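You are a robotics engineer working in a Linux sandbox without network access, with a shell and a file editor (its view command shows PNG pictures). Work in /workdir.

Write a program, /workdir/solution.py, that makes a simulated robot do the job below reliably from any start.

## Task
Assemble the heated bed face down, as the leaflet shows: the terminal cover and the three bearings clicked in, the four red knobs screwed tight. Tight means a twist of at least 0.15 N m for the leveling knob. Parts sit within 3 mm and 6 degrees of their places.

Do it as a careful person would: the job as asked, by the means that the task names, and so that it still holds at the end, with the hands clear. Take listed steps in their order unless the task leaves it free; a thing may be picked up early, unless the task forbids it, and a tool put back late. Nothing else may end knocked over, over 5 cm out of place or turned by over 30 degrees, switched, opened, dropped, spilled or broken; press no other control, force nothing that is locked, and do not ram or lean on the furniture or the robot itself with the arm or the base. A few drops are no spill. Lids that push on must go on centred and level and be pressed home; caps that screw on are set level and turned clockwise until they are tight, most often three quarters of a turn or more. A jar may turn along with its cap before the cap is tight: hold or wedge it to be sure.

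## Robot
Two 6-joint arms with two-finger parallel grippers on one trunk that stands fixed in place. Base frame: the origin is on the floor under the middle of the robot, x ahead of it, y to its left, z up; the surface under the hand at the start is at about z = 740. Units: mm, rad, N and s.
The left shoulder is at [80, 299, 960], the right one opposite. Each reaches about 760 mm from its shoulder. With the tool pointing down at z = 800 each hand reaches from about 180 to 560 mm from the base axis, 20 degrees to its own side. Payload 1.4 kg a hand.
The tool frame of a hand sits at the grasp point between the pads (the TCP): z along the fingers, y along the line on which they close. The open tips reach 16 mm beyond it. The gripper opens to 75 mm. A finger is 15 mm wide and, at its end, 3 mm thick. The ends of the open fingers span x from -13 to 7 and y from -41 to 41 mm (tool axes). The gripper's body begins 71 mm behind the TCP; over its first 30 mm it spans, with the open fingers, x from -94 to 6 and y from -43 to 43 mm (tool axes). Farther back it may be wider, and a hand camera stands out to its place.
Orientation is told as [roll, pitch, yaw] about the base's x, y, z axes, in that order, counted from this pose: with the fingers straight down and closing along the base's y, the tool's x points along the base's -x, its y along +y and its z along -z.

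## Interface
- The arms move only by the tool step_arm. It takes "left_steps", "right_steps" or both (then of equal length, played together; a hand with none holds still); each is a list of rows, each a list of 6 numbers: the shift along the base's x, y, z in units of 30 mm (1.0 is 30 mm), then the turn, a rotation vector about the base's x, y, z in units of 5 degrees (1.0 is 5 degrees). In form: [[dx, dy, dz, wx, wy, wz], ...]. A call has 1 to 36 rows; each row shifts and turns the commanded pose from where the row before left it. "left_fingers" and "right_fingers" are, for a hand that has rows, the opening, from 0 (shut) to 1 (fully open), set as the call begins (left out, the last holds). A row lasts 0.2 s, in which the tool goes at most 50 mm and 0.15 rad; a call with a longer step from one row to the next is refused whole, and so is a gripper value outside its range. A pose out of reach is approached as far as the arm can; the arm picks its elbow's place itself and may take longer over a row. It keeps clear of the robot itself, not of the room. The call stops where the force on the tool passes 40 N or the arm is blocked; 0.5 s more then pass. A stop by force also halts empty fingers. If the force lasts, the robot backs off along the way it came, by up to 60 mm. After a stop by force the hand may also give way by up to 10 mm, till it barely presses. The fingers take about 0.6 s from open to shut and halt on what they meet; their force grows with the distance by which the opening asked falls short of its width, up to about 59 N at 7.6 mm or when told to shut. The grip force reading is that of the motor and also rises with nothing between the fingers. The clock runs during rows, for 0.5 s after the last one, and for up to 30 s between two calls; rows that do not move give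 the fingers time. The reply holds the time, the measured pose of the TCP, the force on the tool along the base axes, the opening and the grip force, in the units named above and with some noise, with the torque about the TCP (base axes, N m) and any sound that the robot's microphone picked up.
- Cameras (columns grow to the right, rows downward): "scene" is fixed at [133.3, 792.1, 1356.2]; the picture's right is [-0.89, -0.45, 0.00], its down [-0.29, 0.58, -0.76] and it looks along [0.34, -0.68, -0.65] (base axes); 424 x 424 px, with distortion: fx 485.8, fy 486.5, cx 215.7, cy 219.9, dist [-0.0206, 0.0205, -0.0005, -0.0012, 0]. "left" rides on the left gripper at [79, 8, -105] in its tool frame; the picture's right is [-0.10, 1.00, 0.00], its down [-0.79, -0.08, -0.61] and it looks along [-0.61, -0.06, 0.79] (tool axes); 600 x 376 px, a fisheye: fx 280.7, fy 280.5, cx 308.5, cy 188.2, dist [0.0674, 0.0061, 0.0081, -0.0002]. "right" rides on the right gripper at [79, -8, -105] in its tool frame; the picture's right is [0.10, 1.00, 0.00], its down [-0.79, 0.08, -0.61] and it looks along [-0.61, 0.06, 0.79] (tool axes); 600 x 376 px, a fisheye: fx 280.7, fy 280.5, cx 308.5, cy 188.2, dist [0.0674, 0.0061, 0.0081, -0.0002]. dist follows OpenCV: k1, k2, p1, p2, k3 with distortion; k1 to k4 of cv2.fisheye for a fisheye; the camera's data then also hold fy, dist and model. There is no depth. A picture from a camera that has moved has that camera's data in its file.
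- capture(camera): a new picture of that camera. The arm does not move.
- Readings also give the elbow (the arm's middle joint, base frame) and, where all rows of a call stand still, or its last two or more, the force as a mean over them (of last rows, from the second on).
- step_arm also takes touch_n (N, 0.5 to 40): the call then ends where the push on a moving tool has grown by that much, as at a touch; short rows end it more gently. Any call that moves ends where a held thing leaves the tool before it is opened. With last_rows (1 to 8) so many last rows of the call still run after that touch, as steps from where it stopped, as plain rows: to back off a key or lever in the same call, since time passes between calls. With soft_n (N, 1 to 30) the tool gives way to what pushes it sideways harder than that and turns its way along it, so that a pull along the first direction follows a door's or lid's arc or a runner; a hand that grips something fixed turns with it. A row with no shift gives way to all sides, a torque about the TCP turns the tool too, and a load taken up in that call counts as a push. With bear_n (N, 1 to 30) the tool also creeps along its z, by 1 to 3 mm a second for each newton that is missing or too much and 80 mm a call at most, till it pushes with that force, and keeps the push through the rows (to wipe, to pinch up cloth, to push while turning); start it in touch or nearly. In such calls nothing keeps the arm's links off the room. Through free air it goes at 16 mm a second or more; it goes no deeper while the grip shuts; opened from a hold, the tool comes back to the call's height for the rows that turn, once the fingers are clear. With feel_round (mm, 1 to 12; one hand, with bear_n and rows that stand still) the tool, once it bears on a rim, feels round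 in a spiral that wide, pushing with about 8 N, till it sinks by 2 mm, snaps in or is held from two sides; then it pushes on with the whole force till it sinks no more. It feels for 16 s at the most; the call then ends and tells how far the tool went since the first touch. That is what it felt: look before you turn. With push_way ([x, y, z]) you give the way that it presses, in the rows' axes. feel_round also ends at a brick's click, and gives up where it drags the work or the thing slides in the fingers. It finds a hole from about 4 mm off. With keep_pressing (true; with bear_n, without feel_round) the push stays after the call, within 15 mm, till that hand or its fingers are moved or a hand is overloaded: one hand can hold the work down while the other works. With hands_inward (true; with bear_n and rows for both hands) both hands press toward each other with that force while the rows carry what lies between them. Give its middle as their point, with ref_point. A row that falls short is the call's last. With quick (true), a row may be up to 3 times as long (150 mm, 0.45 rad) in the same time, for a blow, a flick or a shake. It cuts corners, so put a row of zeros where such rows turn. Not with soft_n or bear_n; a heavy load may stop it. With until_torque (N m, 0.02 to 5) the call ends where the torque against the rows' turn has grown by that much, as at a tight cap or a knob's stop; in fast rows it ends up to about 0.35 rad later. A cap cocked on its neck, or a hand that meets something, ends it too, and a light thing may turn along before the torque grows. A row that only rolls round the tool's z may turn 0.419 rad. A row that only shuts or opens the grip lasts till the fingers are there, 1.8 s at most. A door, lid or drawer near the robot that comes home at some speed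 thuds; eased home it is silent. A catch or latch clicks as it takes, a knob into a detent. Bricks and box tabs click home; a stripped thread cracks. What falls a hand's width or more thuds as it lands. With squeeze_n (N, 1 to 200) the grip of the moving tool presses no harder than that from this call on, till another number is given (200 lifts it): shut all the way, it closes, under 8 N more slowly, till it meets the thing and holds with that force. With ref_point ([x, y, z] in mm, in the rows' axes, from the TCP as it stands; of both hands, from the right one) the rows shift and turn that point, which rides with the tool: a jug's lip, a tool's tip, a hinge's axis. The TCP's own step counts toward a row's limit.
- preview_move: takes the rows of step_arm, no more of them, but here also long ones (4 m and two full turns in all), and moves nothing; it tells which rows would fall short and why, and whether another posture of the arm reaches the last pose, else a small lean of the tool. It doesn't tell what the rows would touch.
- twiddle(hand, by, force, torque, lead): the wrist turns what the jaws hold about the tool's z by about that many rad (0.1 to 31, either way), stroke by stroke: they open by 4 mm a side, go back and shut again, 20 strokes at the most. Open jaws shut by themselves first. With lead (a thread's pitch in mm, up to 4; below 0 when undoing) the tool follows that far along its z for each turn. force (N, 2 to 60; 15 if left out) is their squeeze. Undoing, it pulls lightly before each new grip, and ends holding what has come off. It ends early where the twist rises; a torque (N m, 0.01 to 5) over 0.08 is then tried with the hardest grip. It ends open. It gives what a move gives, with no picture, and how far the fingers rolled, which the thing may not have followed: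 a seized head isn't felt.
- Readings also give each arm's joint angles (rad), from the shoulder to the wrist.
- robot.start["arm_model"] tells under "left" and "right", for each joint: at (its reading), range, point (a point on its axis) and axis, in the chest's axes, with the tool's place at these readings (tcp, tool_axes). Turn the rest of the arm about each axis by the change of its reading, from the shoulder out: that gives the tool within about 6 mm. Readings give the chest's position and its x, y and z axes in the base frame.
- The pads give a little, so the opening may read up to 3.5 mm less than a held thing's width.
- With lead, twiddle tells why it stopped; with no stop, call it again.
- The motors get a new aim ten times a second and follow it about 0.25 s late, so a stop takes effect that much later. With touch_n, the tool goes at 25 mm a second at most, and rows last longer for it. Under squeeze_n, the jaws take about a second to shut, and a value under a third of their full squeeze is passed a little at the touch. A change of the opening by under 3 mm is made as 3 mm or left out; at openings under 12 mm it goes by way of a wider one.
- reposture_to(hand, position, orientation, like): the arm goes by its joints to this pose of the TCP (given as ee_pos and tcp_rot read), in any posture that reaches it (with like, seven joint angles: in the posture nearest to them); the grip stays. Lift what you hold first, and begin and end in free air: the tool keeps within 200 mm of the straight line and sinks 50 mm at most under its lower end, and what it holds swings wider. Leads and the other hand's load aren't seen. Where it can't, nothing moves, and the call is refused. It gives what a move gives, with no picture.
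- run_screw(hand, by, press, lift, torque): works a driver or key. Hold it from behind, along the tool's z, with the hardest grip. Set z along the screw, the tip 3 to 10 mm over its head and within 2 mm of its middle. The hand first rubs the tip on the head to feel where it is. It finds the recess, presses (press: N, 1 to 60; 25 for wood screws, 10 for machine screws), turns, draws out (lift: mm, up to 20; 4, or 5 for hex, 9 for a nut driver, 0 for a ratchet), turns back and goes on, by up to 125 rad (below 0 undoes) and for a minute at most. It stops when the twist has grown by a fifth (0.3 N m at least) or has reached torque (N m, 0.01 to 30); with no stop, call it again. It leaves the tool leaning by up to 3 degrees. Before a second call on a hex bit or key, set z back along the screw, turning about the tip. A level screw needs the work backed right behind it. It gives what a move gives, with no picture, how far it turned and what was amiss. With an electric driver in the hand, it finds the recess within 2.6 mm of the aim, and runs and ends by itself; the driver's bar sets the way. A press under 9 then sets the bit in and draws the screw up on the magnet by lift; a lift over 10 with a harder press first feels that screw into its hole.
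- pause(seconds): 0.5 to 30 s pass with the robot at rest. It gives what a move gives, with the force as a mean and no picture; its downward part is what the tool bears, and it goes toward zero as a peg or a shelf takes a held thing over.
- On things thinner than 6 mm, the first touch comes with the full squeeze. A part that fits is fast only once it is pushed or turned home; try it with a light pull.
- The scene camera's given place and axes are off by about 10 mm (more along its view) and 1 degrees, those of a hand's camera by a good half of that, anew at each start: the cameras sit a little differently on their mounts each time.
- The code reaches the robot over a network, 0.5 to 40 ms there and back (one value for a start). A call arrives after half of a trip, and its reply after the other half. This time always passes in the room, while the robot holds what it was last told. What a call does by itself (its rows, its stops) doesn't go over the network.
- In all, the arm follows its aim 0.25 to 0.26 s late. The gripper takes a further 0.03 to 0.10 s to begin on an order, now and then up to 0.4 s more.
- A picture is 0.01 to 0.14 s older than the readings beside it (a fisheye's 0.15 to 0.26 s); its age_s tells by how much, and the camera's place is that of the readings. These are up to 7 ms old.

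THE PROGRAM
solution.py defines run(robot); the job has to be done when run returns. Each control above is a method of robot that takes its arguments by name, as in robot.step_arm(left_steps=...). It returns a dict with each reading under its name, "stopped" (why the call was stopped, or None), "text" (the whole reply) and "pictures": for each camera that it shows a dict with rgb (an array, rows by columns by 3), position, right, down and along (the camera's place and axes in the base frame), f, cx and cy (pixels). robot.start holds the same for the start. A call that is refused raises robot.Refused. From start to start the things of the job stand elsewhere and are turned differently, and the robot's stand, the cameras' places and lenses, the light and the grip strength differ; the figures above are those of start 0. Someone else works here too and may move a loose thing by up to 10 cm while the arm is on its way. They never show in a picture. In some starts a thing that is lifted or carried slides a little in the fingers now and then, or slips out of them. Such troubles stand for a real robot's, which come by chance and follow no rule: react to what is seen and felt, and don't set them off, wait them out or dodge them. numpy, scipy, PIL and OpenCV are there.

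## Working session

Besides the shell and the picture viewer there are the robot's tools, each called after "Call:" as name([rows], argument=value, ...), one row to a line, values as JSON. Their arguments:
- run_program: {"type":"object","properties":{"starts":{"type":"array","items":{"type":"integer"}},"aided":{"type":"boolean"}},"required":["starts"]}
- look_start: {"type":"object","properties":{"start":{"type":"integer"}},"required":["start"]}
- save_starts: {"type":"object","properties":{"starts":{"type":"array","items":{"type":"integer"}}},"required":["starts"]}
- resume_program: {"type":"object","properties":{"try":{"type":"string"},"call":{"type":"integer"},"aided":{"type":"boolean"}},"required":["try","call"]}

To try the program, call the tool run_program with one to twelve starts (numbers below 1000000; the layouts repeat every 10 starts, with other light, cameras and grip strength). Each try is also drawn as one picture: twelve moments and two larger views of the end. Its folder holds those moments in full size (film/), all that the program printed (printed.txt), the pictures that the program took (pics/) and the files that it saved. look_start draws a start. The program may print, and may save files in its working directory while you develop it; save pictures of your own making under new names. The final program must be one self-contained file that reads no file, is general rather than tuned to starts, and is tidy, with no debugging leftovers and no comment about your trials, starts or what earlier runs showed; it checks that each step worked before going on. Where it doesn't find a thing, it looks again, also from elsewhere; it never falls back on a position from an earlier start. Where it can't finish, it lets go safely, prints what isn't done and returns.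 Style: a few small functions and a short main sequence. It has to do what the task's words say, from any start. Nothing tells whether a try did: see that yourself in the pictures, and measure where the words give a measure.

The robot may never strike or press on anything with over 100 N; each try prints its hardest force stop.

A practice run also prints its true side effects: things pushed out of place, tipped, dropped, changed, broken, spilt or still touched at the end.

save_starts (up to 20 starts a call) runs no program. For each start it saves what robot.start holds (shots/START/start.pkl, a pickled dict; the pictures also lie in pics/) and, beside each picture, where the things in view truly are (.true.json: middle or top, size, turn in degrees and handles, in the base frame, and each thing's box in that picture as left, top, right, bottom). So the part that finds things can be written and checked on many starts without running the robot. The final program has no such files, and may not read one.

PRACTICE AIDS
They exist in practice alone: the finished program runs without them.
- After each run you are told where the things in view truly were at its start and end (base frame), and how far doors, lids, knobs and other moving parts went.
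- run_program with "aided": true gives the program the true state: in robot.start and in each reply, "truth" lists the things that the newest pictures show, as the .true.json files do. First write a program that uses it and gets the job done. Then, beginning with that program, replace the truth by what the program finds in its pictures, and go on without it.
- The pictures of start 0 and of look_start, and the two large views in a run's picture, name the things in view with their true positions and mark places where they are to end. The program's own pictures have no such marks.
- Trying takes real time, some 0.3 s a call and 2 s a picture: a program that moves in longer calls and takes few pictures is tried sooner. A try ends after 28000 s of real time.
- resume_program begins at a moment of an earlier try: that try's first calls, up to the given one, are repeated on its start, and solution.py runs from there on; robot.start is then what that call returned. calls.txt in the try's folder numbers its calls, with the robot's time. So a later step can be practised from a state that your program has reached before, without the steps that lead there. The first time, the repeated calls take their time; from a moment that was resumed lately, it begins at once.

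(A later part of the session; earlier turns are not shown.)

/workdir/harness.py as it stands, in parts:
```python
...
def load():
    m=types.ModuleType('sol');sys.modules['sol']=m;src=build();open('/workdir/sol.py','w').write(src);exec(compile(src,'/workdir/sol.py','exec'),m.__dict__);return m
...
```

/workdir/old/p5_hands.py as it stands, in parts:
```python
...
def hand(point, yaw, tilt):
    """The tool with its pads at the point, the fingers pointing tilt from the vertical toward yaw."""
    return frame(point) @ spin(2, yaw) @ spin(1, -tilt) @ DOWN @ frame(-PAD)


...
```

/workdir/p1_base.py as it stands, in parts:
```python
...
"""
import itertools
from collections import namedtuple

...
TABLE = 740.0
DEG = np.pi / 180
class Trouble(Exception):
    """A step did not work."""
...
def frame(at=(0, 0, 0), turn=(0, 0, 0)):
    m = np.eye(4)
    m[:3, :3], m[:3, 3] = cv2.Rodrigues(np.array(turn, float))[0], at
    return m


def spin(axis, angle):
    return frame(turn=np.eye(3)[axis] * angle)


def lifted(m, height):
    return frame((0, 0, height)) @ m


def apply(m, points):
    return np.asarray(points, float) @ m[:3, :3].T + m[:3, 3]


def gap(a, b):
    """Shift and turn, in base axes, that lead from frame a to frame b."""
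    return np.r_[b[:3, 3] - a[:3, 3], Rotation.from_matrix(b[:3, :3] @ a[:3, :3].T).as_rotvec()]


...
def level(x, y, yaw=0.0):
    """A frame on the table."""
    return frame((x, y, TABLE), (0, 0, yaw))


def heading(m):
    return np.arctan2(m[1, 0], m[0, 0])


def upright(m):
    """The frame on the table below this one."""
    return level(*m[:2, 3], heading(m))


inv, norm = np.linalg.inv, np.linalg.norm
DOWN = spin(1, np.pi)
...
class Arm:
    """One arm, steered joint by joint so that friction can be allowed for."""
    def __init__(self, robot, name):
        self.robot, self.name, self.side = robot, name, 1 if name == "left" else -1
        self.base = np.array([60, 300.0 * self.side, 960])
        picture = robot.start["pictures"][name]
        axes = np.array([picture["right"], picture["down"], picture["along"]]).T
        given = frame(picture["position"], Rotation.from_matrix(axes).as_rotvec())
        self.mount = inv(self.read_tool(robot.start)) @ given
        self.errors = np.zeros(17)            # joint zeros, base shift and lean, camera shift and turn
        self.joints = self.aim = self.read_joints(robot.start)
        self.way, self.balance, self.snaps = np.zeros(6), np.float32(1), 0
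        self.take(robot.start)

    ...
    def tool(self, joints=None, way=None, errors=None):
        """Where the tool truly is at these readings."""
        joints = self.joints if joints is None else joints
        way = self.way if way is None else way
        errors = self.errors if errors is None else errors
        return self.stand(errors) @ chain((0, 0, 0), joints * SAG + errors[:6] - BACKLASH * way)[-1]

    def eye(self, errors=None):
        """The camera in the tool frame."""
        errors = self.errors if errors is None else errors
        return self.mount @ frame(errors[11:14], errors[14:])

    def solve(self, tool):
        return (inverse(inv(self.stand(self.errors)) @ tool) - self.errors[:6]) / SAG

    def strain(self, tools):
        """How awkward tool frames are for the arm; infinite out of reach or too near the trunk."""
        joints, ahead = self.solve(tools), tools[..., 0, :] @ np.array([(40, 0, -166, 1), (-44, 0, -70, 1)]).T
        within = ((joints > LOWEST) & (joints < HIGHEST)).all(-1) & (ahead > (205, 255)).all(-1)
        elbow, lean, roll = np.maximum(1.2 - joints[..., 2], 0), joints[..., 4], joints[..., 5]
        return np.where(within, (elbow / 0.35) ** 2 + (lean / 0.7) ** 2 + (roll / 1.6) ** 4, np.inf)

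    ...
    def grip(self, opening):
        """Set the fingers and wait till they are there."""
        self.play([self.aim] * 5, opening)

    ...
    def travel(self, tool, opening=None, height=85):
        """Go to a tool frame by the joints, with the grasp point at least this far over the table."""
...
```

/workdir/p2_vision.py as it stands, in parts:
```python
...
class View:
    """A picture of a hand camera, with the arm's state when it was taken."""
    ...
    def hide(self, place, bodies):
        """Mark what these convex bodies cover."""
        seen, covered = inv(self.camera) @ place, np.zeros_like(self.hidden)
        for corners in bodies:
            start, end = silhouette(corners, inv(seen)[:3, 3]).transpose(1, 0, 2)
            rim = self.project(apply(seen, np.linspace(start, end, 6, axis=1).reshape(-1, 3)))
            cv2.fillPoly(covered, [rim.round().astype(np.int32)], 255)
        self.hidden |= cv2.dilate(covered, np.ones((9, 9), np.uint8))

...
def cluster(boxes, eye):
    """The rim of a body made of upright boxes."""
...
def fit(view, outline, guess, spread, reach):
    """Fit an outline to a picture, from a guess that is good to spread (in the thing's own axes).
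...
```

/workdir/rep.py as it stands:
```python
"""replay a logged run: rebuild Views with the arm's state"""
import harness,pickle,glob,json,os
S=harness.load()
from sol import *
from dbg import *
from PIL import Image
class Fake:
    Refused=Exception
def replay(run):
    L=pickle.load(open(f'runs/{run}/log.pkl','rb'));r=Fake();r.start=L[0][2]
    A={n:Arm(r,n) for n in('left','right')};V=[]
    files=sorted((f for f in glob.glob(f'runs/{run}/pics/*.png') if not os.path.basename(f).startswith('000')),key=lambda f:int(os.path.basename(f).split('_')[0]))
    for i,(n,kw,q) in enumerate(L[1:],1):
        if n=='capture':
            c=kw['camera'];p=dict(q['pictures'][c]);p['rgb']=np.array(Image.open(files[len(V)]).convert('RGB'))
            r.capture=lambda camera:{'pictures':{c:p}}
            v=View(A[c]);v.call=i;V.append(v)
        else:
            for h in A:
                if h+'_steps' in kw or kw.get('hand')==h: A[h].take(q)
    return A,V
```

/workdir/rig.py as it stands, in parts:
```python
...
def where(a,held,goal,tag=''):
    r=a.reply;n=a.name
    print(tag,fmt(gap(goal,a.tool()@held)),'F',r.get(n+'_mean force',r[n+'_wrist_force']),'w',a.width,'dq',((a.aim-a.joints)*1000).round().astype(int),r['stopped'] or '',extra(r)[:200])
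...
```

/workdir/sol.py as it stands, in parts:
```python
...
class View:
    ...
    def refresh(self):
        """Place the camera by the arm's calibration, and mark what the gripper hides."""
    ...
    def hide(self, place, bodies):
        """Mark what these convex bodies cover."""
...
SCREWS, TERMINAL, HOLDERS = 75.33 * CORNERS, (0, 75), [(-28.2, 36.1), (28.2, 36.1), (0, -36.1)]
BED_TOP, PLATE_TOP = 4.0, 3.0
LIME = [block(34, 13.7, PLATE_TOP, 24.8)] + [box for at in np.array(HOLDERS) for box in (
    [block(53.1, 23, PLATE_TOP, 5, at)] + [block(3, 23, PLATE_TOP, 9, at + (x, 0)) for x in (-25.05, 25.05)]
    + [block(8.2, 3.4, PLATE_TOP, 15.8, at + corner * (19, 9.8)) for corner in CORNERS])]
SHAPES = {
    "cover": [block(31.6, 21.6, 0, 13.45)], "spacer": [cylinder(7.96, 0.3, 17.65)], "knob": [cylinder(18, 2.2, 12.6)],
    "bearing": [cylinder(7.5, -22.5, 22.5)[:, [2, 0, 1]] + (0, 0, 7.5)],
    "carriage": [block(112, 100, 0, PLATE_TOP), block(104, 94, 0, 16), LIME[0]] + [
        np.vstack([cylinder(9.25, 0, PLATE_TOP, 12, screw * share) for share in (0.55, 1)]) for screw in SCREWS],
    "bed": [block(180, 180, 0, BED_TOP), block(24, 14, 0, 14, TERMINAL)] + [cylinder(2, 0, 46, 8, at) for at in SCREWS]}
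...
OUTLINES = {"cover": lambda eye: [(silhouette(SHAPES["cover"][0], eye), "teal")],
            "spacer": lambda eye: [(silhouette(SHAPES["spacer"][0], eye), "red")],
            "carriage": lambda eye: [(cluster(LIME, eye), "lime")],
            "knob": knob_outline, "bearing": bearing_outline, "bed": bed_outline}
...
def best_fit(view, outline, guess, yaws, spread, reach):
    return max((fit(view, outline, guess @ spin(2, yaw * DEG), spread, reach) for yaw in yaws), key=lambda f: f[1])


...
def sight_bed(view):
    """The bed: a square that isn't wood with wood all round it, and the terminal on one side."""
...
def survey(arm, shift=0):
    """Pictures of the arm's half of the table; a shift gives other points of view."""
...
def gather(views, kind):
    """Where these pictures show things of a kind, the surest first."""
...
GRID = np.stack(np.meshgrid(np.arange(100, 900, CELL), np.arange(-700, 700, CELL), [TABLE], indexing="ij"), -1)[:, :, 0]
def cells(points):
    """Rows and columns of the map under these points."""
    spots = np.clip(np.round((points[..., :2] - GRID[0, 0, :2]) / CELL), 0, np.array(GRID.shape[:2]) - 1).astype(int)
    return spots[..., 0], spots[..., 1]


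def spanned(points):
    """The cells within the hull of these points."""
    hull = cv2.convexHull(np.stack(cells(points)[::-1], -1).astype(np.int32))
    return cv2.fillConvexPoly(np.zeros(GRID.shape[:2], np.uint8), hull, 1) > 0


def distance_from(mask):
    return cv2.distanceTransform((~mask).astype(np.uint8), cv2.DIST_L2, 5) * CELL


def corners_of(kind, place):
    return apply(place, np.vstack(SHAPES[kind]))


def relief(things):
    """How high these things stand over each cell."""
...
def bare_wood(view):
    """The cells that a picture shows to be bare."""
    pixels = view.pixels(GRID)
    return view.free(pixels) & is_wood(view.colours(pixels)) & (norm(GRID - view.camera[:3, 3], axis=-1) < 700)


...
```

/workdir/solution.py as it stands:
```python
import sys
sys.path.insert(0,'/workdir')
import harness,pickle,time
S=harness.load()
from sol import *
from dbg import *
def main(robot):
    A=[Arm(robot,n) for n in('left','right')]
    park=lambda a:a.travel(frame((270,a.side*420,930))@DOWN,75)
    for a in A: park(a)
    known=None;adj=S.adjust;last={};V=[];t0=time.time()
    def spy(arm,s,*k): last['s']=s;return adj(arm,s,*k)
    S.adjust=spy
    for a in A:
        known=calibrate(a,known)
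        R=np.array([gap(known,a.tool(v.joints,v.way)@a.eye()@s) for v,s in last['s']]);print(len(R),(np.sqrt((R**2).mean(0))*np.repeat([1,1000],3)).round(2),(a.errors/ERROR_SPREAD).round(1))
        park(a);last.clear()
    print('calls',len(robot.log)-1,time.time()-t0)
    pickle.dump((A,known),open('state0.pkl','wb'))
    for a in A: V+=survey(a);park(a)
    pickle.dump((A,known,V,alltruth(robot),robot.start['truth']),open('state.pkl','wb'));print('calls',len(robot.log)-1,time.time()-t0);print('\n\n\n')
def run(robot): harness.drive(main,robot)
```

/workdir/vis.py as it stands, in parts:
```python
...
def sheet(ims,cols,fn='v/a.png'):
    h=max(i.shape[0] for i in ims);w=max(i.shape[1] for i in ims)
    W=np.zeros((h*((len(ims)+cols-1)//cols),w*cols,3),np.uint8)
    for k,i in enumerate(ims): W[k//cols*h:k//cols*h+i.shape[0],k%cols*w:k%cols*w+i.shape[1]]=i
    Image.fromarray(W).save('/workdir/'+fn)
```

```bash
cd /workdir; cut -c1-150 runs/037_start0/o.txt | grep -v "^   look\|^$\|heated\|carriage" | head -44; echo; cut -c1-150 runs/036_start0/o.txt | head -30;  sed -n '8,$p' runs/046_start0/solution.py | cut -c1-260
```

```text
plan bearing 0.8 left 0 6 [-0.52  0.81  1.46  0.84 -0.14 -1.03]
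bearing hover [-1.4  0.1  0.   0.   0.  -1.4] 0.6
shut tcp [405.6 337.8 757.5] cmd [406.  337.5 757.5] F [-0.08, 0.18, 0.01] T [-0.04, 0.03, -0.04] w 13.7 54.0 dq [ 0  0  0 -2  0  0] None 
held [-0.5  0.3  0.1  0.   0.  -0.4] 0.71
free z [0.  0.1 0.1 0.  0.  0. ] 0.72
pad in part [0.4 0.  8.5]
  settle 0.50 miss [ 0.58 -0.24] h 3.1 turn [-0.1  0.  -0.6]
  settle 0.50 miss [-0.58  0.18] h 3.2 turn [-0.2  0.2  0.9]
  settle 0.31 miss [-0.3   0.27] h 3.2 turn [-0.2  0.2  0.3]
 DAB off 0.0: 12.0 [ -1.6   2.1 -12.    0.6   1.3   0.1] F [-2.7, 1.4, 3.5] w 13.7 dq [ 0 42 -2 14 -5  5]  
F3 [-1.   1.4  0.5  0.3  0.7  0. ] F [5.1, -2.4, 3.1] w 13.7 dq [ -2   8  22 -26  -3   2]  
F6 [-1.2  0.9  0.   0.3  0.6 -0.1] F [4.8, -1.1, 6.4] w 13.7 dq [ -1  25  25 -23  -7   1]  
F10 [-1.8  1.1 -0.4  0.3  0.7 -0.1] F [4.6, -2.1, 9.7] w 13.7 dq [ -1  45  34 -29 -11   0]  
F15 [-2.   1.6 -1.2  0.3  0.8 -0. ] F [1.6, -1.3, 13.8] w 13.7 dq [ -2  69  47 -36 -16  -1]  
F20 [-2.4  1.2 -1.6  0.1  0.3 -0.1] F [1.7, -1.4, 19.0] w 13.7 dq [  0 102  44 -26 -22  -2]  heard: snap
   T linear bearing [434.0, 99.0, 774.0] -90.0 3 [767.0, 782.0]
   T linear bearing [315.0, 232.0, 747.0] -21.0 0 [740.0, 755.0]
   T linear bearing [602.0, 303.0, 747.0] -72.0 0 [740.0, 755.0]
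   T linear bearing [434.0, 99.0, 775.0] -90.0 3 [767.0, 783.0]
   T linear bearing [315.0, 232.0, 747.0] -21.0 0 [740.0, 755.0]
   T linear bearing [602.0, 303.0, 747.0] -72.0 0 [740.0, 755.0]
plan bearing 0.6 left 0 9 [-0.37  1.01  1.09  1.01 -0.2  -1.16]
bearing hover [-0.7  2.6 -0.   0.   0.  -0.8] 0.41
bearing hover [-1.3  0.4  0.   0.   0.  -2. ] 0.49
shut tcp [319.8 239.4 757.4] cmd [319.4 239.2 757.3] F [-1.06, 0.09, 0.03] T [-0.02, 0.11, -0.03] w 13.7 48.8 dq [ 0  0  1  1 -3  0] None 
held [-0.2  0.9 -0.   0.   0.  -0.7] 0.7
free z [ 0.1 -0.1 -0.2  0.   0.  -0. ] 0.72
pad in part [ 0.8 -0.1  8.7]
  settle 0.48 miss [ 0.49 -0.6 ] h 2.6 turn [-0.6  0.5 -0.8]
  settle 0.90 miss [-0.58 -0.13] h 4.1 turn [-0.3  1.3 -0.6]
  settle 1.57 miss [-0.71  1.12] h 4.2 turn [-0.   1.5 -0.6]
 DAB off 0.0: 9.5 [-3.4  2.8 -9.5  0.6  3.  -0.6] F [-10.0, 2.9, 4.0] w 13.7 dq [-1 47  7 -1 -1  1]  
F3 [-1.9  1.2  2.8  0.1  1.5 -0.4] F [7.1, -2.9, 4.7] w 13.7 dq [ -3  -1  55 -57   6  10]  
F6 [-2.2  1.3  2.1  0.   0.9 -0.3] F [7.4, -2.3, 7.1] w 13.7 dq [ -1  31  33 -31   2   7]  
F10 [-2.4  1.5  0.6  0.2  0.8 -0.3] F [2.3, -0.4, 9.1] w 13.7 dq [ -1  54  38 -27  -3   5]  
F15 [-2.9  1.  -0.3  0.1  0.8 -0.3] F [4.5, -1.1, 14.5] w 13.7 dq [  1  84  47 -25  -5   3]  
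F20 [-3.1  2.  -1.   0.3  0.8 -0.3] F [2.9, -1.7, 18.3] w 13.7 dq [ -1 113  59 -27 -10   3]  
F25 [-3.4  2.2 -1.8  0.3  0.8 -0.3] F [0.5, 0.0, 21.5] w 13.7 dq [ -1 140  72 -29 -12   2]  
F30 [-5.5  3.  -3.3  0.5  1.2 -0.3] F [-2.6, 1.3, 27.5] w 13.7 dq [ -1 168  82 -34 -15   1]  
F35 [-7.9  4.  -8.6  0.7  1.9 -0.3] F [0.2, 0.4, 29.2] w 13.7 dq [ -1 186  95 -37 -18   1]  
   T linear bearing [435.0, 99.0, 775.0] -90.0 3 [767.0, 783.0]
   T linear bearing [507.0, 128.0, 776.0] -89.0 5 [767.0, 785.0]
   T linear bearing [602.0, 303.0, 747.0] -72.0 0 [740.0, 755.0]
   T linear bearing [435.0, 99.0, 775.0] -90.0 3 [767.0, 783.0]

plan carriage 5.7 right 90 36 [ 0.86  1.12  0.91  0.7  -0.5  -0.82]
carriage hover [-1.7 -1.8  0.2  0.1  0.2  0.1] 0.82
shut tcp [ 449.6 -226.5  764.4] cmd [ 449.1 -226.9  764.2] F [-1.11, 0.34, -0.18] T [-0.03, -0.07, -0.01] w 33.4 55.6 dq [ 3  0  0  3 -6  0] None 
held [-0.6 -0.1 -0.3 -0.   0.  -0.2] 0.88
free z [-0.  0. -0. -0.  0. -0.] 0.88
pad in part [-0.   1.2 17.7]
   look bed [ 1.3  0.   0.   0.   0.  -0.3] 0.98 hand [-0.   0.1 -0. ] 0.65
   look bed [ 0.  -1.   0.  -0.  -0.   0.3] 1.0 hand [0.  0.1 0. ] 0.51
   look bed [ 0.  -1.4  0.  -0.   0.  -0.2] 0.93 hand [0.1 0.  0. ] 0.49
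  settle 0.53 miss [-0.36  1.15] h 2.8 turn [0.3 0.2 0.1]
   look bed [ 0.  -0.1 -0.2 -0.  -0.  -0.1] 0.98 hand [0.1 0.  0. ] 0.47
  settle 0.28 miss [0.13 0.13] h 2.9 turn [0.  0.1 0.1]
 DAB off 0.0: 0.9 [-0.1 -0.4 -0.9 -0.3  0.3  0.1] F [-2.8, -1.7, 5.3] w 33.4 dq [ 0 59 -2  1  1 -1]  
   look bed [ 0.  -0.4 -1.3 -0.  -0.  -0.1] 1.0 hand [0.1 0.  0. ] 0.47
   T heated bed [470.0, 100.0, 763.0] -90.0 0 [740.0, 786.0]
   T bed carriage [472.0, 100.0, 798.0] -90.0 0 [785.0, 811.0]
   look bed [-0.   0.1  0.1  0.   0.   0. ] 1.0 hand [0.1 0.1 0. ] 0.47
  settle 1.54 miss [-0.51 -0.51] h 0.4 turn [-0.1  0.   0. ]
   look bed [-0.   0.1  0.1  0.   0.   0. ] 0.98 hand [0.1 0.1 0. ] 0.47
  settle 0.92 miss [ 0.35 -0.13] h 0.7 turn [-0.  -0.2  0. ]
 DAB off 1.0: 0.9 [ 0.  -0.3 -0.9 -0.3 -0.2  0.1] F [-4.1, -2.3, 6.4] w 33.4 dq [-1 61  0  1  3 -2]  
   look bed [ 0.  -0.6 -1.1 -0.  -0.  -0.1] 0.97 hand [0.1 0.1 0.1] 0.47
   T heated bed [471.0, 100.0, 763.0] -90.0 0 [740.0, 786.0]
   T bed carriage [473.0, 100.0, 798.0] -90.0 0 [785.0, 811.0]
   look bed [-0.   0.1  0.   0.  -0.   0.1] 0.98 hand [0.1 0.1 0. ] 0.48
  settle 3.14 miss [2.39 1.97] h 2.1 turn [ 0.7 -0.   0. ]
   look bed [ 0.  -0.1  0.1  0.   0.  -0. ] 1.0 hand [0.  0.1 0.1] 0.49
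  settle 0.83 miss [ 0.32 -0.13] h 2.1 turn [ 0.2  0.6 -0.1]
 DAB off -1.0: 13.2 [ -0.6  -1.7 -13.2  -0.5   1.3  -0. ] F [-3.0, -3.2, 0.5] w 33.4 dq [ 1 36  0 12  0 -1]  
   T heated bed [471.0, 100.0, 763.0] -90.0 0 [740.0, 786.0]
def main(robot):
    A,V,TR,bed,held,seat=restore(robot,'044_start0')
    a=A['left'];o=A['right'];goal=bed@seat;total=0;t0=time.time()
    pt=apply(held,(0,0,7.5));c=apply(a.tool(),pt)
    def rep(t,r):
        print(t,'t %.0f %.0f'%(r['t'],time.time()-t0),(apply(a.tool(),pt)-c).round(1),'q5 %.2f'%a.joints[5],'dq',((a.aim-a.joints)*1000).round().astype(int),r['left_torque'],a.width,r['left_finger_force'],r['stopped'] or '',r.get('heard',''))
    q0=a.solve(frame(c-(0,0,0))@spin(2,az(a,c))@spin(1,-10.4*DEG)@DOWN@frame(-pt));print(q0,a.joints)
    def go(f,t,pace=.125,**k):
        P=wrist_path(a,q0,pt,np.linspace(f,t,int(abs(t-f)/pace)+2))
        return a.follow(P[1:],**k)
    a.follow([q0]);rep('start',a.reply);a.joints=a.joints
    L=1.83
    def stroke(f,t,**k):
        P=np.array(wrist_path(a,q0,pt,np.linspace(f,t,int(abs(t-f)/.125)+2)));d=np.diff(P,axis=0);d=np.vstack([d,0*d[:1]])
        aims=[P[i+1]+FRICTION*np.sign(d[i])*(abs(d[i])>1e-4)+WRIST_LAG*d[i+1] for i in range(len(P)-1)]
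        return a.play(aims+[aims[-1],P[-1]],**k)
    rep('first',stroke(0,-L));total=L
    for k in range(14):
        t0=time.time()
        hold(a,2,opening=51);rep(' back',stroke(-L,L));assert norm(apply(a.tool(),pt)[:2]-c[:2])<6
        rep(' shut',hold(a,3,opening=33));assert a.width>34
        pickle.dump((A,V,TR,bed,held,seat,q0,pt,c),open('state%d.pkl'%k,'wb'));print('calls',len(robot.log)-1)
        r=stroke(L,-L,until_torque=.2);total+=L-a.joints[5];rep('  %.2f'%(total/6.283),r)
        if k%3==2 or r['stopped']: snap(robot,a.name,'t');print('    ',tk(robot),'|',tk(robot,'heated'))
        if r['stopped']: print(r['text']);break
    print('\n\n\n')
def run(robot): harness.drive(main,robot)
```

```bash
cd /workdir; cat > t35.py <<'EOF'
from rep import *
import vis,sys
ims=[];ST={}
for s in range(30,40):
    A,V=replay(f'050_start{s}')
    B,bed=pickle.load(open(f'runs/050_start{s}/state0.pkl','rb'))
    for a,b in zip(A.values(),B): a.errors=b.errors
    V=[v for v in V if v.call>84]
    for v in V: v.refresh();v.hide(bed,SHAPES['bed'][:1])
    things=[('bed',bed)]+[(k,p) for k,n in dict(cover=1,spacer=4,carriage=1,bearing=3,knob=4).items() for p in gather(V,k)[:n]]
    cnt=np.sum([bare_wood(v) for v in V],0)
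    ST[s]=(things,cnt,B)
    im=np.zeros(cnt.shape+(3,),np.uint8);im[cnt==1]=(140,110,70);im[cnt>1]=(200,160,110);im[relief(things)>0]=(0,90,255)
    ims.append(cv2.resize(im[::-1,::-1],None,fx=1.5,fy=1.5,interpolation=cv2.INTER_NEAREST))
    print(s,len(things))
for s in ST:
    for a in ST[s][2]: a.robot=None
pickle.dump(ST,open('v/stock.pkl','wb'))
vis.sheet(ims,3)
EOF
python t35.py
```

```text
30 14
31 14
32 14
33 14
34 14
35 14
36 14
37 14
38 14
39 14
```

View /workdir/v/a.png

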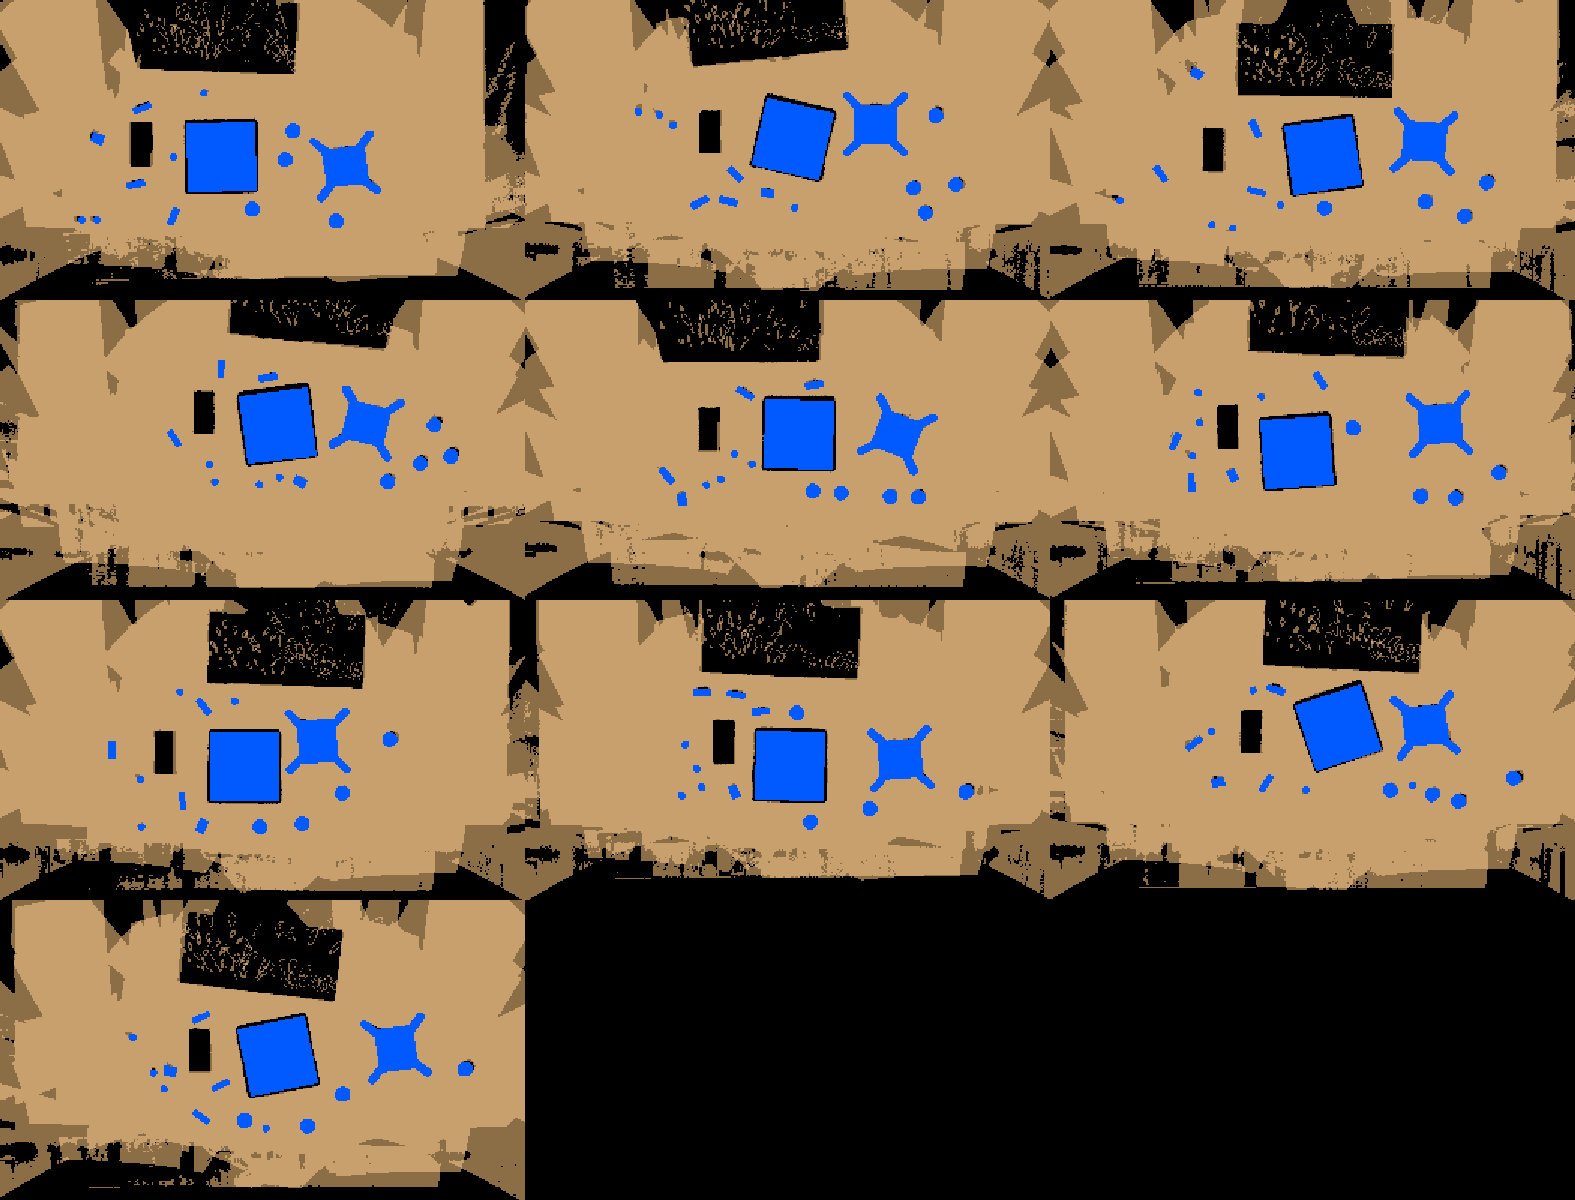

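```bash
cd /workdir; cat > p5_bench.py <<'EOF'
# ---------------------------------------------------------------- the bench

# seats: where the parts go, on the bed. symmetry: in how many turns a part fits. widths: across its y and x.
# grip: where the pads go. entry: how far over its seat it first meets the bed. deep: how much lower it is
# surely on. play: how far off it may be.
Kind = namedtuple("Kind", "seats symmetry widths grip entry deep play")
KINDS = {"cover": Kind([(*TERMINAL, BED_TOP)], 2, (21.6, 31.6), (0, 0, 9), 10, 6, 0.6),
         "spacer": Kind([(*at, BED_TOP) for at in SCREWS], 24, (16, 16), (0, 0, 10), 42, 6, 1.0),
         "carriage": Kind([(0, 0, 22)], 1, (13.7, 34), (0, 0, 17), 24, 6, 0.7),
         "bearing": Kind([(*at, 27) for at in HOLDERS], 2, (15, 45), (0, 0, 8.5), 4, 2.7, 0.7),
         "knob": Kind([(*at, 29) for at in SCREWS], 24, (35, 35), (0, 0, 9), 17, 5, 0.5),
         "bed": Kind([], 1, (14, 24), (*TERMINAL, 10.5), 0, 0, 0)}


def holders_outline(eye):
    """The lime parts of the carriage as it sits on the bed."""
    return [(cluster([box + KINDS["carriage"].seats[0] for box in LIME], eye), "lime")]


def locate(view, kind, guess, doubt):
    """Measure a thing that stands about doubt from a guess, at the height of the guess."""
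    yaws = (-10, 0, 10) if kind == "knob" else (0,)
    place, share = best_fit(view, OUTLINES[kind], guess, yaws, (doubt, doubt, 0.5, 0.003, 0.003, 0.1), doubt + 2)
    dev("locate", view, kind, guess, place, share)  # DEV
    if share < 0.45:
        raise Trouble("the %s is not where it should be" % kind)
    return place


class Bench:
    """The two arms, and what is known of where things lie."""

    def __init__(self, robot):
        self.arms = [Arm(robot, name) for name in ("left", "right")]
        self.bed, self.loose, self.mounted, self.tight = None, [], [], []
        self.table = self.clutter = np.zeros(GRID.shape[:2], bool)

    def make_room(self, worker=None):
        """Take all arms but this one out of the way."""
        for arm in self.arms:
            park = frame((270, 420 * arm.side, 930)) @ DOWN
            if arm is not worker and norm(gap(arm.tool(), park)[:3]) > 30:
                arm.travel(park)

    def things(self):
        return [("bed", self.bed)] + [(kind, self.bed @ seat) for kind, seat in self.mounted] + self.loose

    def heights(self, without):
        """How high things stand over each cell of the table."""
        return np.maximum(relief([thing for thing in self.things() if thing[1] is not without]), 16 * self.clutter)

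    def take_stock(self, shift=0):
        """Look over the whole table for the bed, the loose parts and whatever else stands about."""
        views = []
        for arm in self.arms:
            self.make_room(arm)
            views += survey(arm, shift)
        beds = [found for view in views for found in sight_bed(view)]
        if beds:
            bed = upright(max(beds, key=lambda found: found[1])[0])
            self.bed = bed @ spin(2, np.round(heading(inv(bed) @ self.bed) / np.pi * 2) * np.pi / 2)
        self.loose = []
        for view in views:
            for kind, place in self.things():
                view.hide(place, SHAPES[kind])
        for kind, facts in KINDS.items():
            wanted = len(facts.seats) - sum(other == kind for other, _ in self.mounted)
            self.loose += [(kind, place) for place in gather(views, kind)[:wanted]] if wanted > 0 else []
        self.table = self.table | spanned(np.vstack([corners_of(*thing) for thing in self.things()]))
        other = ~np.any([bare_wood(view) for view in views], axis=0) & (distance_from(relief(self.things()) > 0) > 20)
        other &= GRID[..., 0] > GRID[self.table][:, 0].min()
        self.clutter = cv2.morphologyEx(other.astype(np.uint8), cv2.MORPH_OPEN, np.ones((3, 3))) > 0
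        dev("stock", self)  # DEV

    def look(self, arm, doubt=5):
        """Take a picture and place the bed by it; with a bearing in hand, by the holders."""
        view = View(arm)
        by_holders = arm.load is not None and arm.load.kind == "bearing"
        if arm.load is not None:
            check_load(view)
            view.hide(view.tool @ arm.load.hold, SHAPES[arm.load.kind])
        plain = copy.copy(view)
        for kind, seat in self.mounted:
            if kind == "bearing" or not by_holders:
                view.hide(self.bed @ seat, SHAPES[kind])
        bed, share = fit(view, holders_outline if by_holders else bed_outline, upright(self.bed),
                         (doubt, doubt, 0.8, 0.003, 0.003, 0.03), doubt + 2)
        dev("look", view, by_holders, self.bed, bed, share)  # DEV
        if share < 0.4:
            raise Trouble("the bed is not where it should be")
        self.bed = bed
        return plain
EOF
cat > p6_plan.py <<'EOF'
# ---------------------------------------------------------------- choosing grips

PAD, TIP = np.array([-0.5, 0, 9]), np.array([3, 0, 14])      # where the fingers grip, and where they press
TURNS, TILTS = np.arange(24) * 15 * DEG, np.arange(-12, 47, 3.6) * DEG
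FINGER_POINTS = np.array([(x, y, z) for z, outer, back in ((14, 3, -3), (4, 5, -11), (-6, 7, -13), (-16, 9, -16),
                                                           (-29, 15, -24), (-42, 22, -34), (-62, 24, -45))
                          for x in (back, 6) for y in (0, outer)], float)
CAMERA_POINTS = np.array([(85, 0, -113) + 25 * np.array([np.cos(a) * np.cos(b), np.sin(b), np.sin(a) * np.cos(b)])
                          for a in (0, 0.8, 1.6) for b in (-0.9, 0, 0.9)])
Move = namedtuple("Move", "cost arm kind place grip width goal")


def hand(point, yaw, tilt, at=PAD):
    """The tool with its pads at the point, the fingers pointing tilt from the vertical toward yaw."""
    return frame(point) @ spin(2, yaw) @ spin(1, -tilt) @ DOWN @ frame(-at)


def grips(kind):
    """Tool frames in a part's frame, by turn and tilt."""
    return np.array([[hand(np.add(KINDS[kind].grip, (0, 0, 2.5 * abs(np.sin(tilt)))), turn, tilt)
                      for tilt in TILTS] for turn in TURNS])


def grip_width(kind, turn):
    return KINDS[kind].widths[turn // 6 % 2]


def askew(kind, every):
    """Infinite for the turns at which the fingers would not lie flat on the part."""
    return np.where((np.arange(24) % every == 0) | (KINDS[kind].symmetry == 24), 0, np.inf)[:, None]


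def crowding(tools, points, heights):
    """A cost for points of the hand that come near things; infinite where they would touch."""
    points = np.swapaxes(tools[..., :3, :3] @ points.T + tools[..., :3, 3:], -1, -2)
    near, touch = ((points[..., 2] < TABLE + 1 + cv2.dilate(heights, np.ones((size, size)))[cells(points)]).any(-1)
                   for size in (5, 2))
    return np.where(touch, np.inf, 2.0 * near)


def effort(arms, kind, places, heights):
    """How awkward each grip is at these places, by place, arm, turn and tilt."""
    tools = np.array(places)[:, None, None] @ grips(kind)
    cost = crowding(tools, CAMERA_POINTS, heights) + (TILTS / 0.7) ** 2
    return np.stack([cost + np.maximum(arm.strain(tools), arm.strain(lifted(tools, 80))) for arm in arms], 1)


def effort_to_take(arms, kind, place, heights):
    """As effort, with the room that the open fingers need."""
    cost = effort(arms, kind, [place], heights)[0] + askew(kind, 6)
    for turn, tools in enumerate(place @ grips(kind)):
        finger = FINGER_POINTS + (0, grip_width(kind, turn) / 2 + 8, 0)
        cost[:, turn] += crowding(tools, np.vstack([finger, finger * (1, -1, 1)]), heights)
    return cost


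def cheapest(costs):
    return (costs.min(), *np.unravel_index(costs.argmin(), costs.shape))


def plan(bench, kind, place, seat, avoid=None):
    """The best first move toward a seat: straight there, or to a free spot for a better grip.

    With avoid (a mask of cells), the part is only to be moved clear of these.
    """
    heights = bench.heights(place)
    taking = effort_to_take(bench.arms, kind, place, heights)
    setting = effort(bench.arms, kind, [seat], heights * (avoid is None))[0] + ((TILTS - 0.08) / 0.27) ** 2
    period = 24 // KINDS[kind].symmetry
    setting = np.stack([np.roll(setting, -turn, 1) for turn in range(0, 24, period)])
    setting += askew(kind, 12 if kind == "bearing" else 6)
    cost, variant, arm, turn, tilt = cheapest(taking + setting + (0 if avoid is None else np.inf))
    best = (cost, arm, turn, tilt, seat @ spin(2, TURNS[variant * period]))
    room = distance_from((heights > 0) | (False if avoid is None else avoid))
    radius = norm(corners_of(kind, np.eye(4))[:, :2], axis=1).max()
    free = bench.table & (room > radius + (8 if kind == "carriage" else 28)) & (GRID[..., 0] < 600)
    for spot in GRID[::6, ::6][free[::6, ::6]] if cost > 5 else []:
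        resting = effort(bench.arms, kind, [frame(spot)], heights)[0]
        resting = np.stack([np.roll(resting, -turn, 1) for turn in range(24)])
        onward = (resting + setting.min(0)).min((1, 2, 3), keepdims=True) + 3 + norm(spot - place[:3, 3]) / 300
        cost, yaw, arm, turn, tilt = cheapest(taking + resting + onward)
        best = min(best, (cost, arm, turn, tilt, level(*spot[:2], TURNS[yaw])), key=lambda option: option[0])
    cost, arm, turn, tilt, goal = best
    return Move(cost, bench.arms[arm], kind, place, grips(kind)[turn, tilt], grip_width(kind, turn), goal)


def berth(bench):
    """A place for the bed at which each arm reaches the screws on its side, and the cells on the way there."""
    skew = (heading(bench.bed) + np.pi / 4) % (np.pi / 2) - np.pi / 4
    here = corners_of("bed", bench.bed)
    beside, fixed, best = distance_from(spanned(here)) < 5, distance_from(bench.clutter), (np.inf,)
    parts = [(distance_from(relief([part]) > 0), 4 if part[0] == "carriage" else 0.4) for part in bench.loose]
    for x, y in itertools.product(range(390, 470, 6), range(-60, 61, 6)):
        goal = level(x, y, heading(bench.bed) - np.clip(skew, -0.4, 0.4))
        screws = apply(goal, KINDS["knob"].seats)
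        reach = np.hypot(screws[:, 0] - 60, 300 - abs(screws[:, 1])).max()
        way = spanned(np.vstack([here, corners_of("bed", goal)])) & ~beside
        cost = (max(reach - 500, 0) / 5 + max(20 - fixed[way].min(initial=99), 0) + abs(y) / 40
                + norm(gap(bench.bed, goal)[:2]) / 80 + max(30 - distance_from(~bench.table)[cells(goal[:3, 3])], 0)
                + sum(toll for distance, toll in parts if distance[way].min(initial=99) < 14))
        best = min(best, (cost, goal, way), key=lambda option: option[0])
    return best[1:]
EOF
python - <<'EOF'
s=open('/workdir/p1_base.py').read()
s=s.replace("import itertools\n","import copy\nimport itertools\n")
s=s.replace("self.way, self.balance, self.snaps = np.zeros(6), np.float32(1), 0","self.way, self.balance, self.snaps, self.load = np.zeros(6), np.float32(1), 0, None")
open('/workdir/p1_base.py','w').write(s)
s=open('/workdir/p2_vision.py').read()
s=s.replace("self.hidden |= cv2.dilate(covered, np.ones((9, 9), np.uint8))","self.hidden = self.hidden | cv2.dilate(covered, np.ones((9, 9), np.uint8))")
open('/workdir/p2_vision.py','w').write(s)
EOF
cat > t36.py <<'EOF'
from rep import *
import vis,sys,time
S.dev=lambda *a:None
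ims=[]
def tdesc(m):
    t=m.place@m.grip;return '%s t%.0f r%.0f'%(m.arm.name[0],np.arccos(-t[2,2])/DEG,m.arm.solve(t)[5]/DEG)
for s in map(int,sys.argv[1:]):
    A,V=replay(f'050_start{s}')
    B,bed=pickle.load(open(f'runs/050_start{s}/state0.pkl','rb'))
    for a,b in zip(A.values(),B): a.errors=b.errors
    V=[v for v in V if v.call>84]
    for v in V: v.refresh()
    b=Bench.__new__(Bench);b.arms=list(A.values());b.bed=bed;b.loose=[];b.mounted=[];b.table=b.clutter=np.zeros(GRID.shape[:2],bool)
    b.make_room=lambda *a:None;S.survey=lambda arm,shift:[v for v in V if v.arm is arm]
    t0=time.time();b.take_stock();t1=time.time();goal,way=berth(b);t2=time.time()
    print(s,'bed',gap(bed,b.bed)[:2].round(1),'->',goal[:2,3],round(heading(goal)/DEG),'t %.1f %.1f'%(t1-t0,t2-t1))
    im=np.zeros(way.shape+(3,),np.uint8);im[b.table]=90;im[way]=(90,140,90);im[b.clutter]=(200,0,0);im[relief(b.things())>0]=(0,90,255)
    out=[]
    zone=spanned(np.vstack([corners_of('bed',b.bed),corners_of('bed',goal)]))
    for kind,place in list(b.loose):
        if distance_from(relief([(kind,place)])>0)[way].min(initial=99)<14:
            m=plan(b,kind,place,goal@frame(KINDS[kind].seats[0]),zone);out.append('%s %.1f %s->%s'%(kind[:3],m.cost,tdesc(m),m.goal[:2,3].astype(int)))
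            b.loose=[p for p in b.loose if p[1] is not place]+[(kind,m.goal)];im[relief([(kind,m.goal)])>0]=(255,255,0)
    h=b.heights(b.bed);c=effort_to_take(b.arms,'bed',b.bed,h)+effort(b.arms,'bed',[goal],h)[0];c,a,tu,ti=cheapest(c)
    print('   clear',' | '.join(out),'| drag %.1f'%c,a,tu,round(TILTS[ti]/DEG));b.bed=goal
    for kind in list(KINDS)[:5]:
        out=[];parts=[p for k,p in b.loose if k==kind];mid=np.mean([p[:3,3] for p in parts],0)
        for seat in sorted(KINDS[kind].seats,key=lambda s_:-norm(apply(b.bed,s_)-mid)):
            for n in range(3):
                m=min((plan(b,kind,p,b.bed@frame(seat)) for k,p in b.loose if k==kind),key=lambda m:m.cost)
                b.loose=[p for p in b.loose if p[1] is not m.place]
                out.append('%.1f %s'%(m.cost,tdesc(m))+('>spot' if m.goal[2,3]<742 else ''))
                if m.goal[2,3]>742 or not np.isfinite(m.cost): b.mounted.append((kind,frame(seat)));break
                b.loose.append((kind,m.goal));im[relief([(kind,m.goal)])>0]=(255,0,255)
        print('  ',kind[:3],' | '.join(out))
    print('   t %.0f'%(time.time()-t2))
    ims.append(cv2.resize(im[::-1,::-1],None,fx=1.5,fy=1.5,interpolation=cv2.INTER_NEAREST))
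pickle.dump(ims,open('v/ims%s.pkl'%sys.argv[1],'wb'))
EOF
export OMP_NUM_THREADS=1; (python t36.py 30 31 32 33 34 > v/1.txt 2>&1 &  python t36.py 35 36 37 38 39 > v/2.txt 2>&1; wait); cat v/1.txt v/2.txt; python -c "
import pickle,vis
vis.sheet(pickle.load(open('v/ims30.pkl','rb'))+pickle.load(open('v/ims35.pkl','rb')),3)"
```

```text
30 bed [ 1.1 -3.5] -> [408.   0.] -90 t 6.0 0.2
   clear kno 4.9 r t17 r-0->[ 556 -220] | kno 7.1 r t24 r4->[ 580 -148] | drag 1.0 0 6 24
   cov 2.0 l t17 r-34
   spa 0.2 l t10 r8 | 3.6 l t28 r3 | 0.0 l t2 r17 | 6.1 l t38 r8>spot | 0.5 l t10 r14
   car 0.3 r t6 r-8
   bea 2.0 l t17 r-6 | 0.6 l t2 r-76 | 5.4 l t28 r19>spot | 0.7 l t10 r-49
   kno 0.3 r t10 r14 | 3.8 r t28 r1 | 1.9 r t20 r-7 | 2.2 r t20 r-6
   t 20
31 bed [3.7 3.4] -> [426.   0.] 90 t 4.7 0.2
   clear cov 3.6 l t1 r26->[436 212] | spa 3.9 r t1 r10->[ 340 -148] | drag 0.6 0 18 17
   cov 0.1 l t2 r-3
   spa 0.0 r t2 r-11 | 4.6 l t28 r-6 | 2.1 l t20 r-8 | 2.8 l t24 r4
   car 4.5 r t6 r-93
   bea 0.5 l t10 r-49 | 2.4 l t17 r66 | 0.6 l t2 r-78
   kno 0.6 r t13 r2 | 5.0 r t31 r0 | 0.0 r t2 r-0 | 1.1 r t17 r4
   t 15
32 bed [ 1.9 -1.4] -> [426.   0.] 90 t 4.5 0.2
   clear spa 3.2 l t1 r-1->[340 140] | kno 3.8 l t2 r-21->[460 140] | drag 0.1 1 18 6
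   cov 8.8 l t46 r-20>spot | 0.2 l t6 r-1
   spa 1.8 r t20 r5 | 0.4 l t10 r3 | 0.8 l t13 r5 | 0.0 l t2 r-7
   car 0.8 r t13 r-2
   bea 0.4 l t10 r22 | 2.5 l t17 r-77 | 2.1 l t17 r46
   kno 1.1 l t17 r-2 | 0.7 r t13 r-2 | 1.3 r t17 r-1 | 0.0 r t2 r-4
   t 20
33 bed [ 0.7 -3.2] -> [426.   0.] -90 t 4.5 0.2
   clear cov 6.3 r t1 r-54->[ 412 -172] | spa 4.9 r t10 r5->[ 460 -220] | spa 4.7 r t6 r12->[ 412 -244] | drag 3.9 1 6 46
   cov 3.0 r t24 r11
   spa 0.0 l t2 r-0 | 0.8 l t13 r-8 | 0.0 r t2 r7 | 1.0 r t13 r5
   car 5.0 r t20 r-15>spot | 1.1 r t13 r-50
   bea 0.5 l t10 r39 | inf l t12 r10 | inf l t12 r118
   kno 0.6 r t13 r10 | 5.2 r t31 r5 | 0.0 r t2 r7 | 1.1 r t17 r4
   t 16
34 bed [2.7 2. ] -> [426.   0.] -90 t 4.2 0.2
   clear spa 6.0 l t6 r-28->[364 140] | kno 5.0 r t1 r19->[ 436 -196] | drag 3.8 1 6 46
   cov 3.6 l t20 r-87
   spa 2.6 r t24 r-6 | 0.4 l t10 r1 | 0.8 l t13 r1 | 0.1 l t6 r32
   car 1.1 r t17 r-19
   bea 0.2 l t6 r36 | 9.8 l t42 r-13>spot | 3.4 l t20 r65 | 12.9 r t46 r-3>spot | 1.2 l t13 r-25
   kno 2.7 l t24 r-8 | 0.7 r t13 r-12 | 1.5 r t17 r-7 | 0.0 r t2 r-16
   t 19
35 bed [ 1.5 -1.8] -> [426.   0.] -90 t 4.6 0.2
   clear  | drag 2.0 0 6 35
   cov 2.8 l t20 r-47
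   spa 0.4 l t10 r17 | 4.5 l t28 r5 | 5.1 l t31 r3 | 6.1 l t35 r9
   car 4.3 r t13 r-85
   bea 0.2 l t6 r4 | 3.0 l t20 r-28 | inf l t12 r62
   kno 0.4 r t10 r-1 | 4.7 r t31 r-1 | 0.0 r t2 r5 | 1.9 r t20 r-10
   t 24
36 bed [2.7 2.2] -> [408.  42.] -90 t 5.6 0.2
   clear kno 5.4 r t1 r-5->[ 388 -100] | drag 1.1 0 6 24
   cov 1.3 l t13 r14
   spa 0.0 l t2 r-1 | 2.4 l t20 r32 | 5.5 l t38 r7>spot | 0.1 l t2 r-24 | 6.1 l t42 r-4>spot | 0.2 l t10 r3
   car 4.0 r t20 r79
   bea 0.8 l t10 r-10 | 0.1 l t2 r23 | 6.2 l t35 r-33>spot | 0.5 l t6 r-69
   kno 0.4 l t10 r6 | 1.4 l t17 r9 | 1.9 r t20 r9 | 0.7 r t13 r-1
   t 25
37 bed [ 1.7 -1. ] -> [432.   0.] 180 t 4.8 0.2
   clear  | drag 0.0 1 12 2
   cov 2.8 l t20 r48
   spa 0.4 l t10 r11 | 4.7 l t31 r6 | 0.0 l t2 r14 | 1.0 l t13 r9
   car 0.5 r t10 r5
   bea 6.1 l t35 r28>spot | 0.1 r t2 r20 | 6.6 l t38 r6>spot | 0.4 r t10 r22 | 6.0 l t38 r10>spot | 0.5 l t6 r-65
   kno 1.1 l t17 r3 | 0.4 r t10 r8 | 0.7 r t13 r11 | 4.8 r t31 r0
   t 26
38 bed [ 2.7 -4.2] -> [426.  -6.] 0 t 4.4 0.2
   clear spa 4.5 l t2 r34->[436 164] | drag 1.7 1 0 31
   cov 0.1 l t2 r16
   spa 0.0 r t2 r7 | 4.7 l t31 r6 | 0.6 l t13 r-3 | 6.7 l t42 r-4>spot | 0.9 l t13 r9
   car 4.6 r t6 r94
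   bea 1.5 l t17 r-3 | 0.2 l t6 r-50 | 7.7 l t42 r1>spot | 1.0 l t10 r-67
   kno 4.8 r t31 r1 | 0.5 r t10 r6 | 1.1 r t17 r5 | 0.0 r t2 r22
   t 16
39 bed [ 2.3 -3. ] -> [426.   0.] 90 t 4.2 0.2
   clear bea 4.1 l t6 r-27->[508 260] | kno 3.4 l t1 r-9->[388 140] | drag 0.1 1 18 2
   cov 0.7 l t2 r-80
   spa 0.9 r t13 r-4 | 0.4 l t10 r12 | 0.8 l t13 r3 | 0.0 l t2 r14
   car 0.7 r t10 r15
   bea 0.4 l t10 r8 | 2.5 r t20 r-7 | 4.8 l t24 r-49
   kno 1.1 l t17 r4 | 0.0 l t2 r13 | 1.1 r t17 r-5 | 0.2 r t6 r-34
   t 3
```

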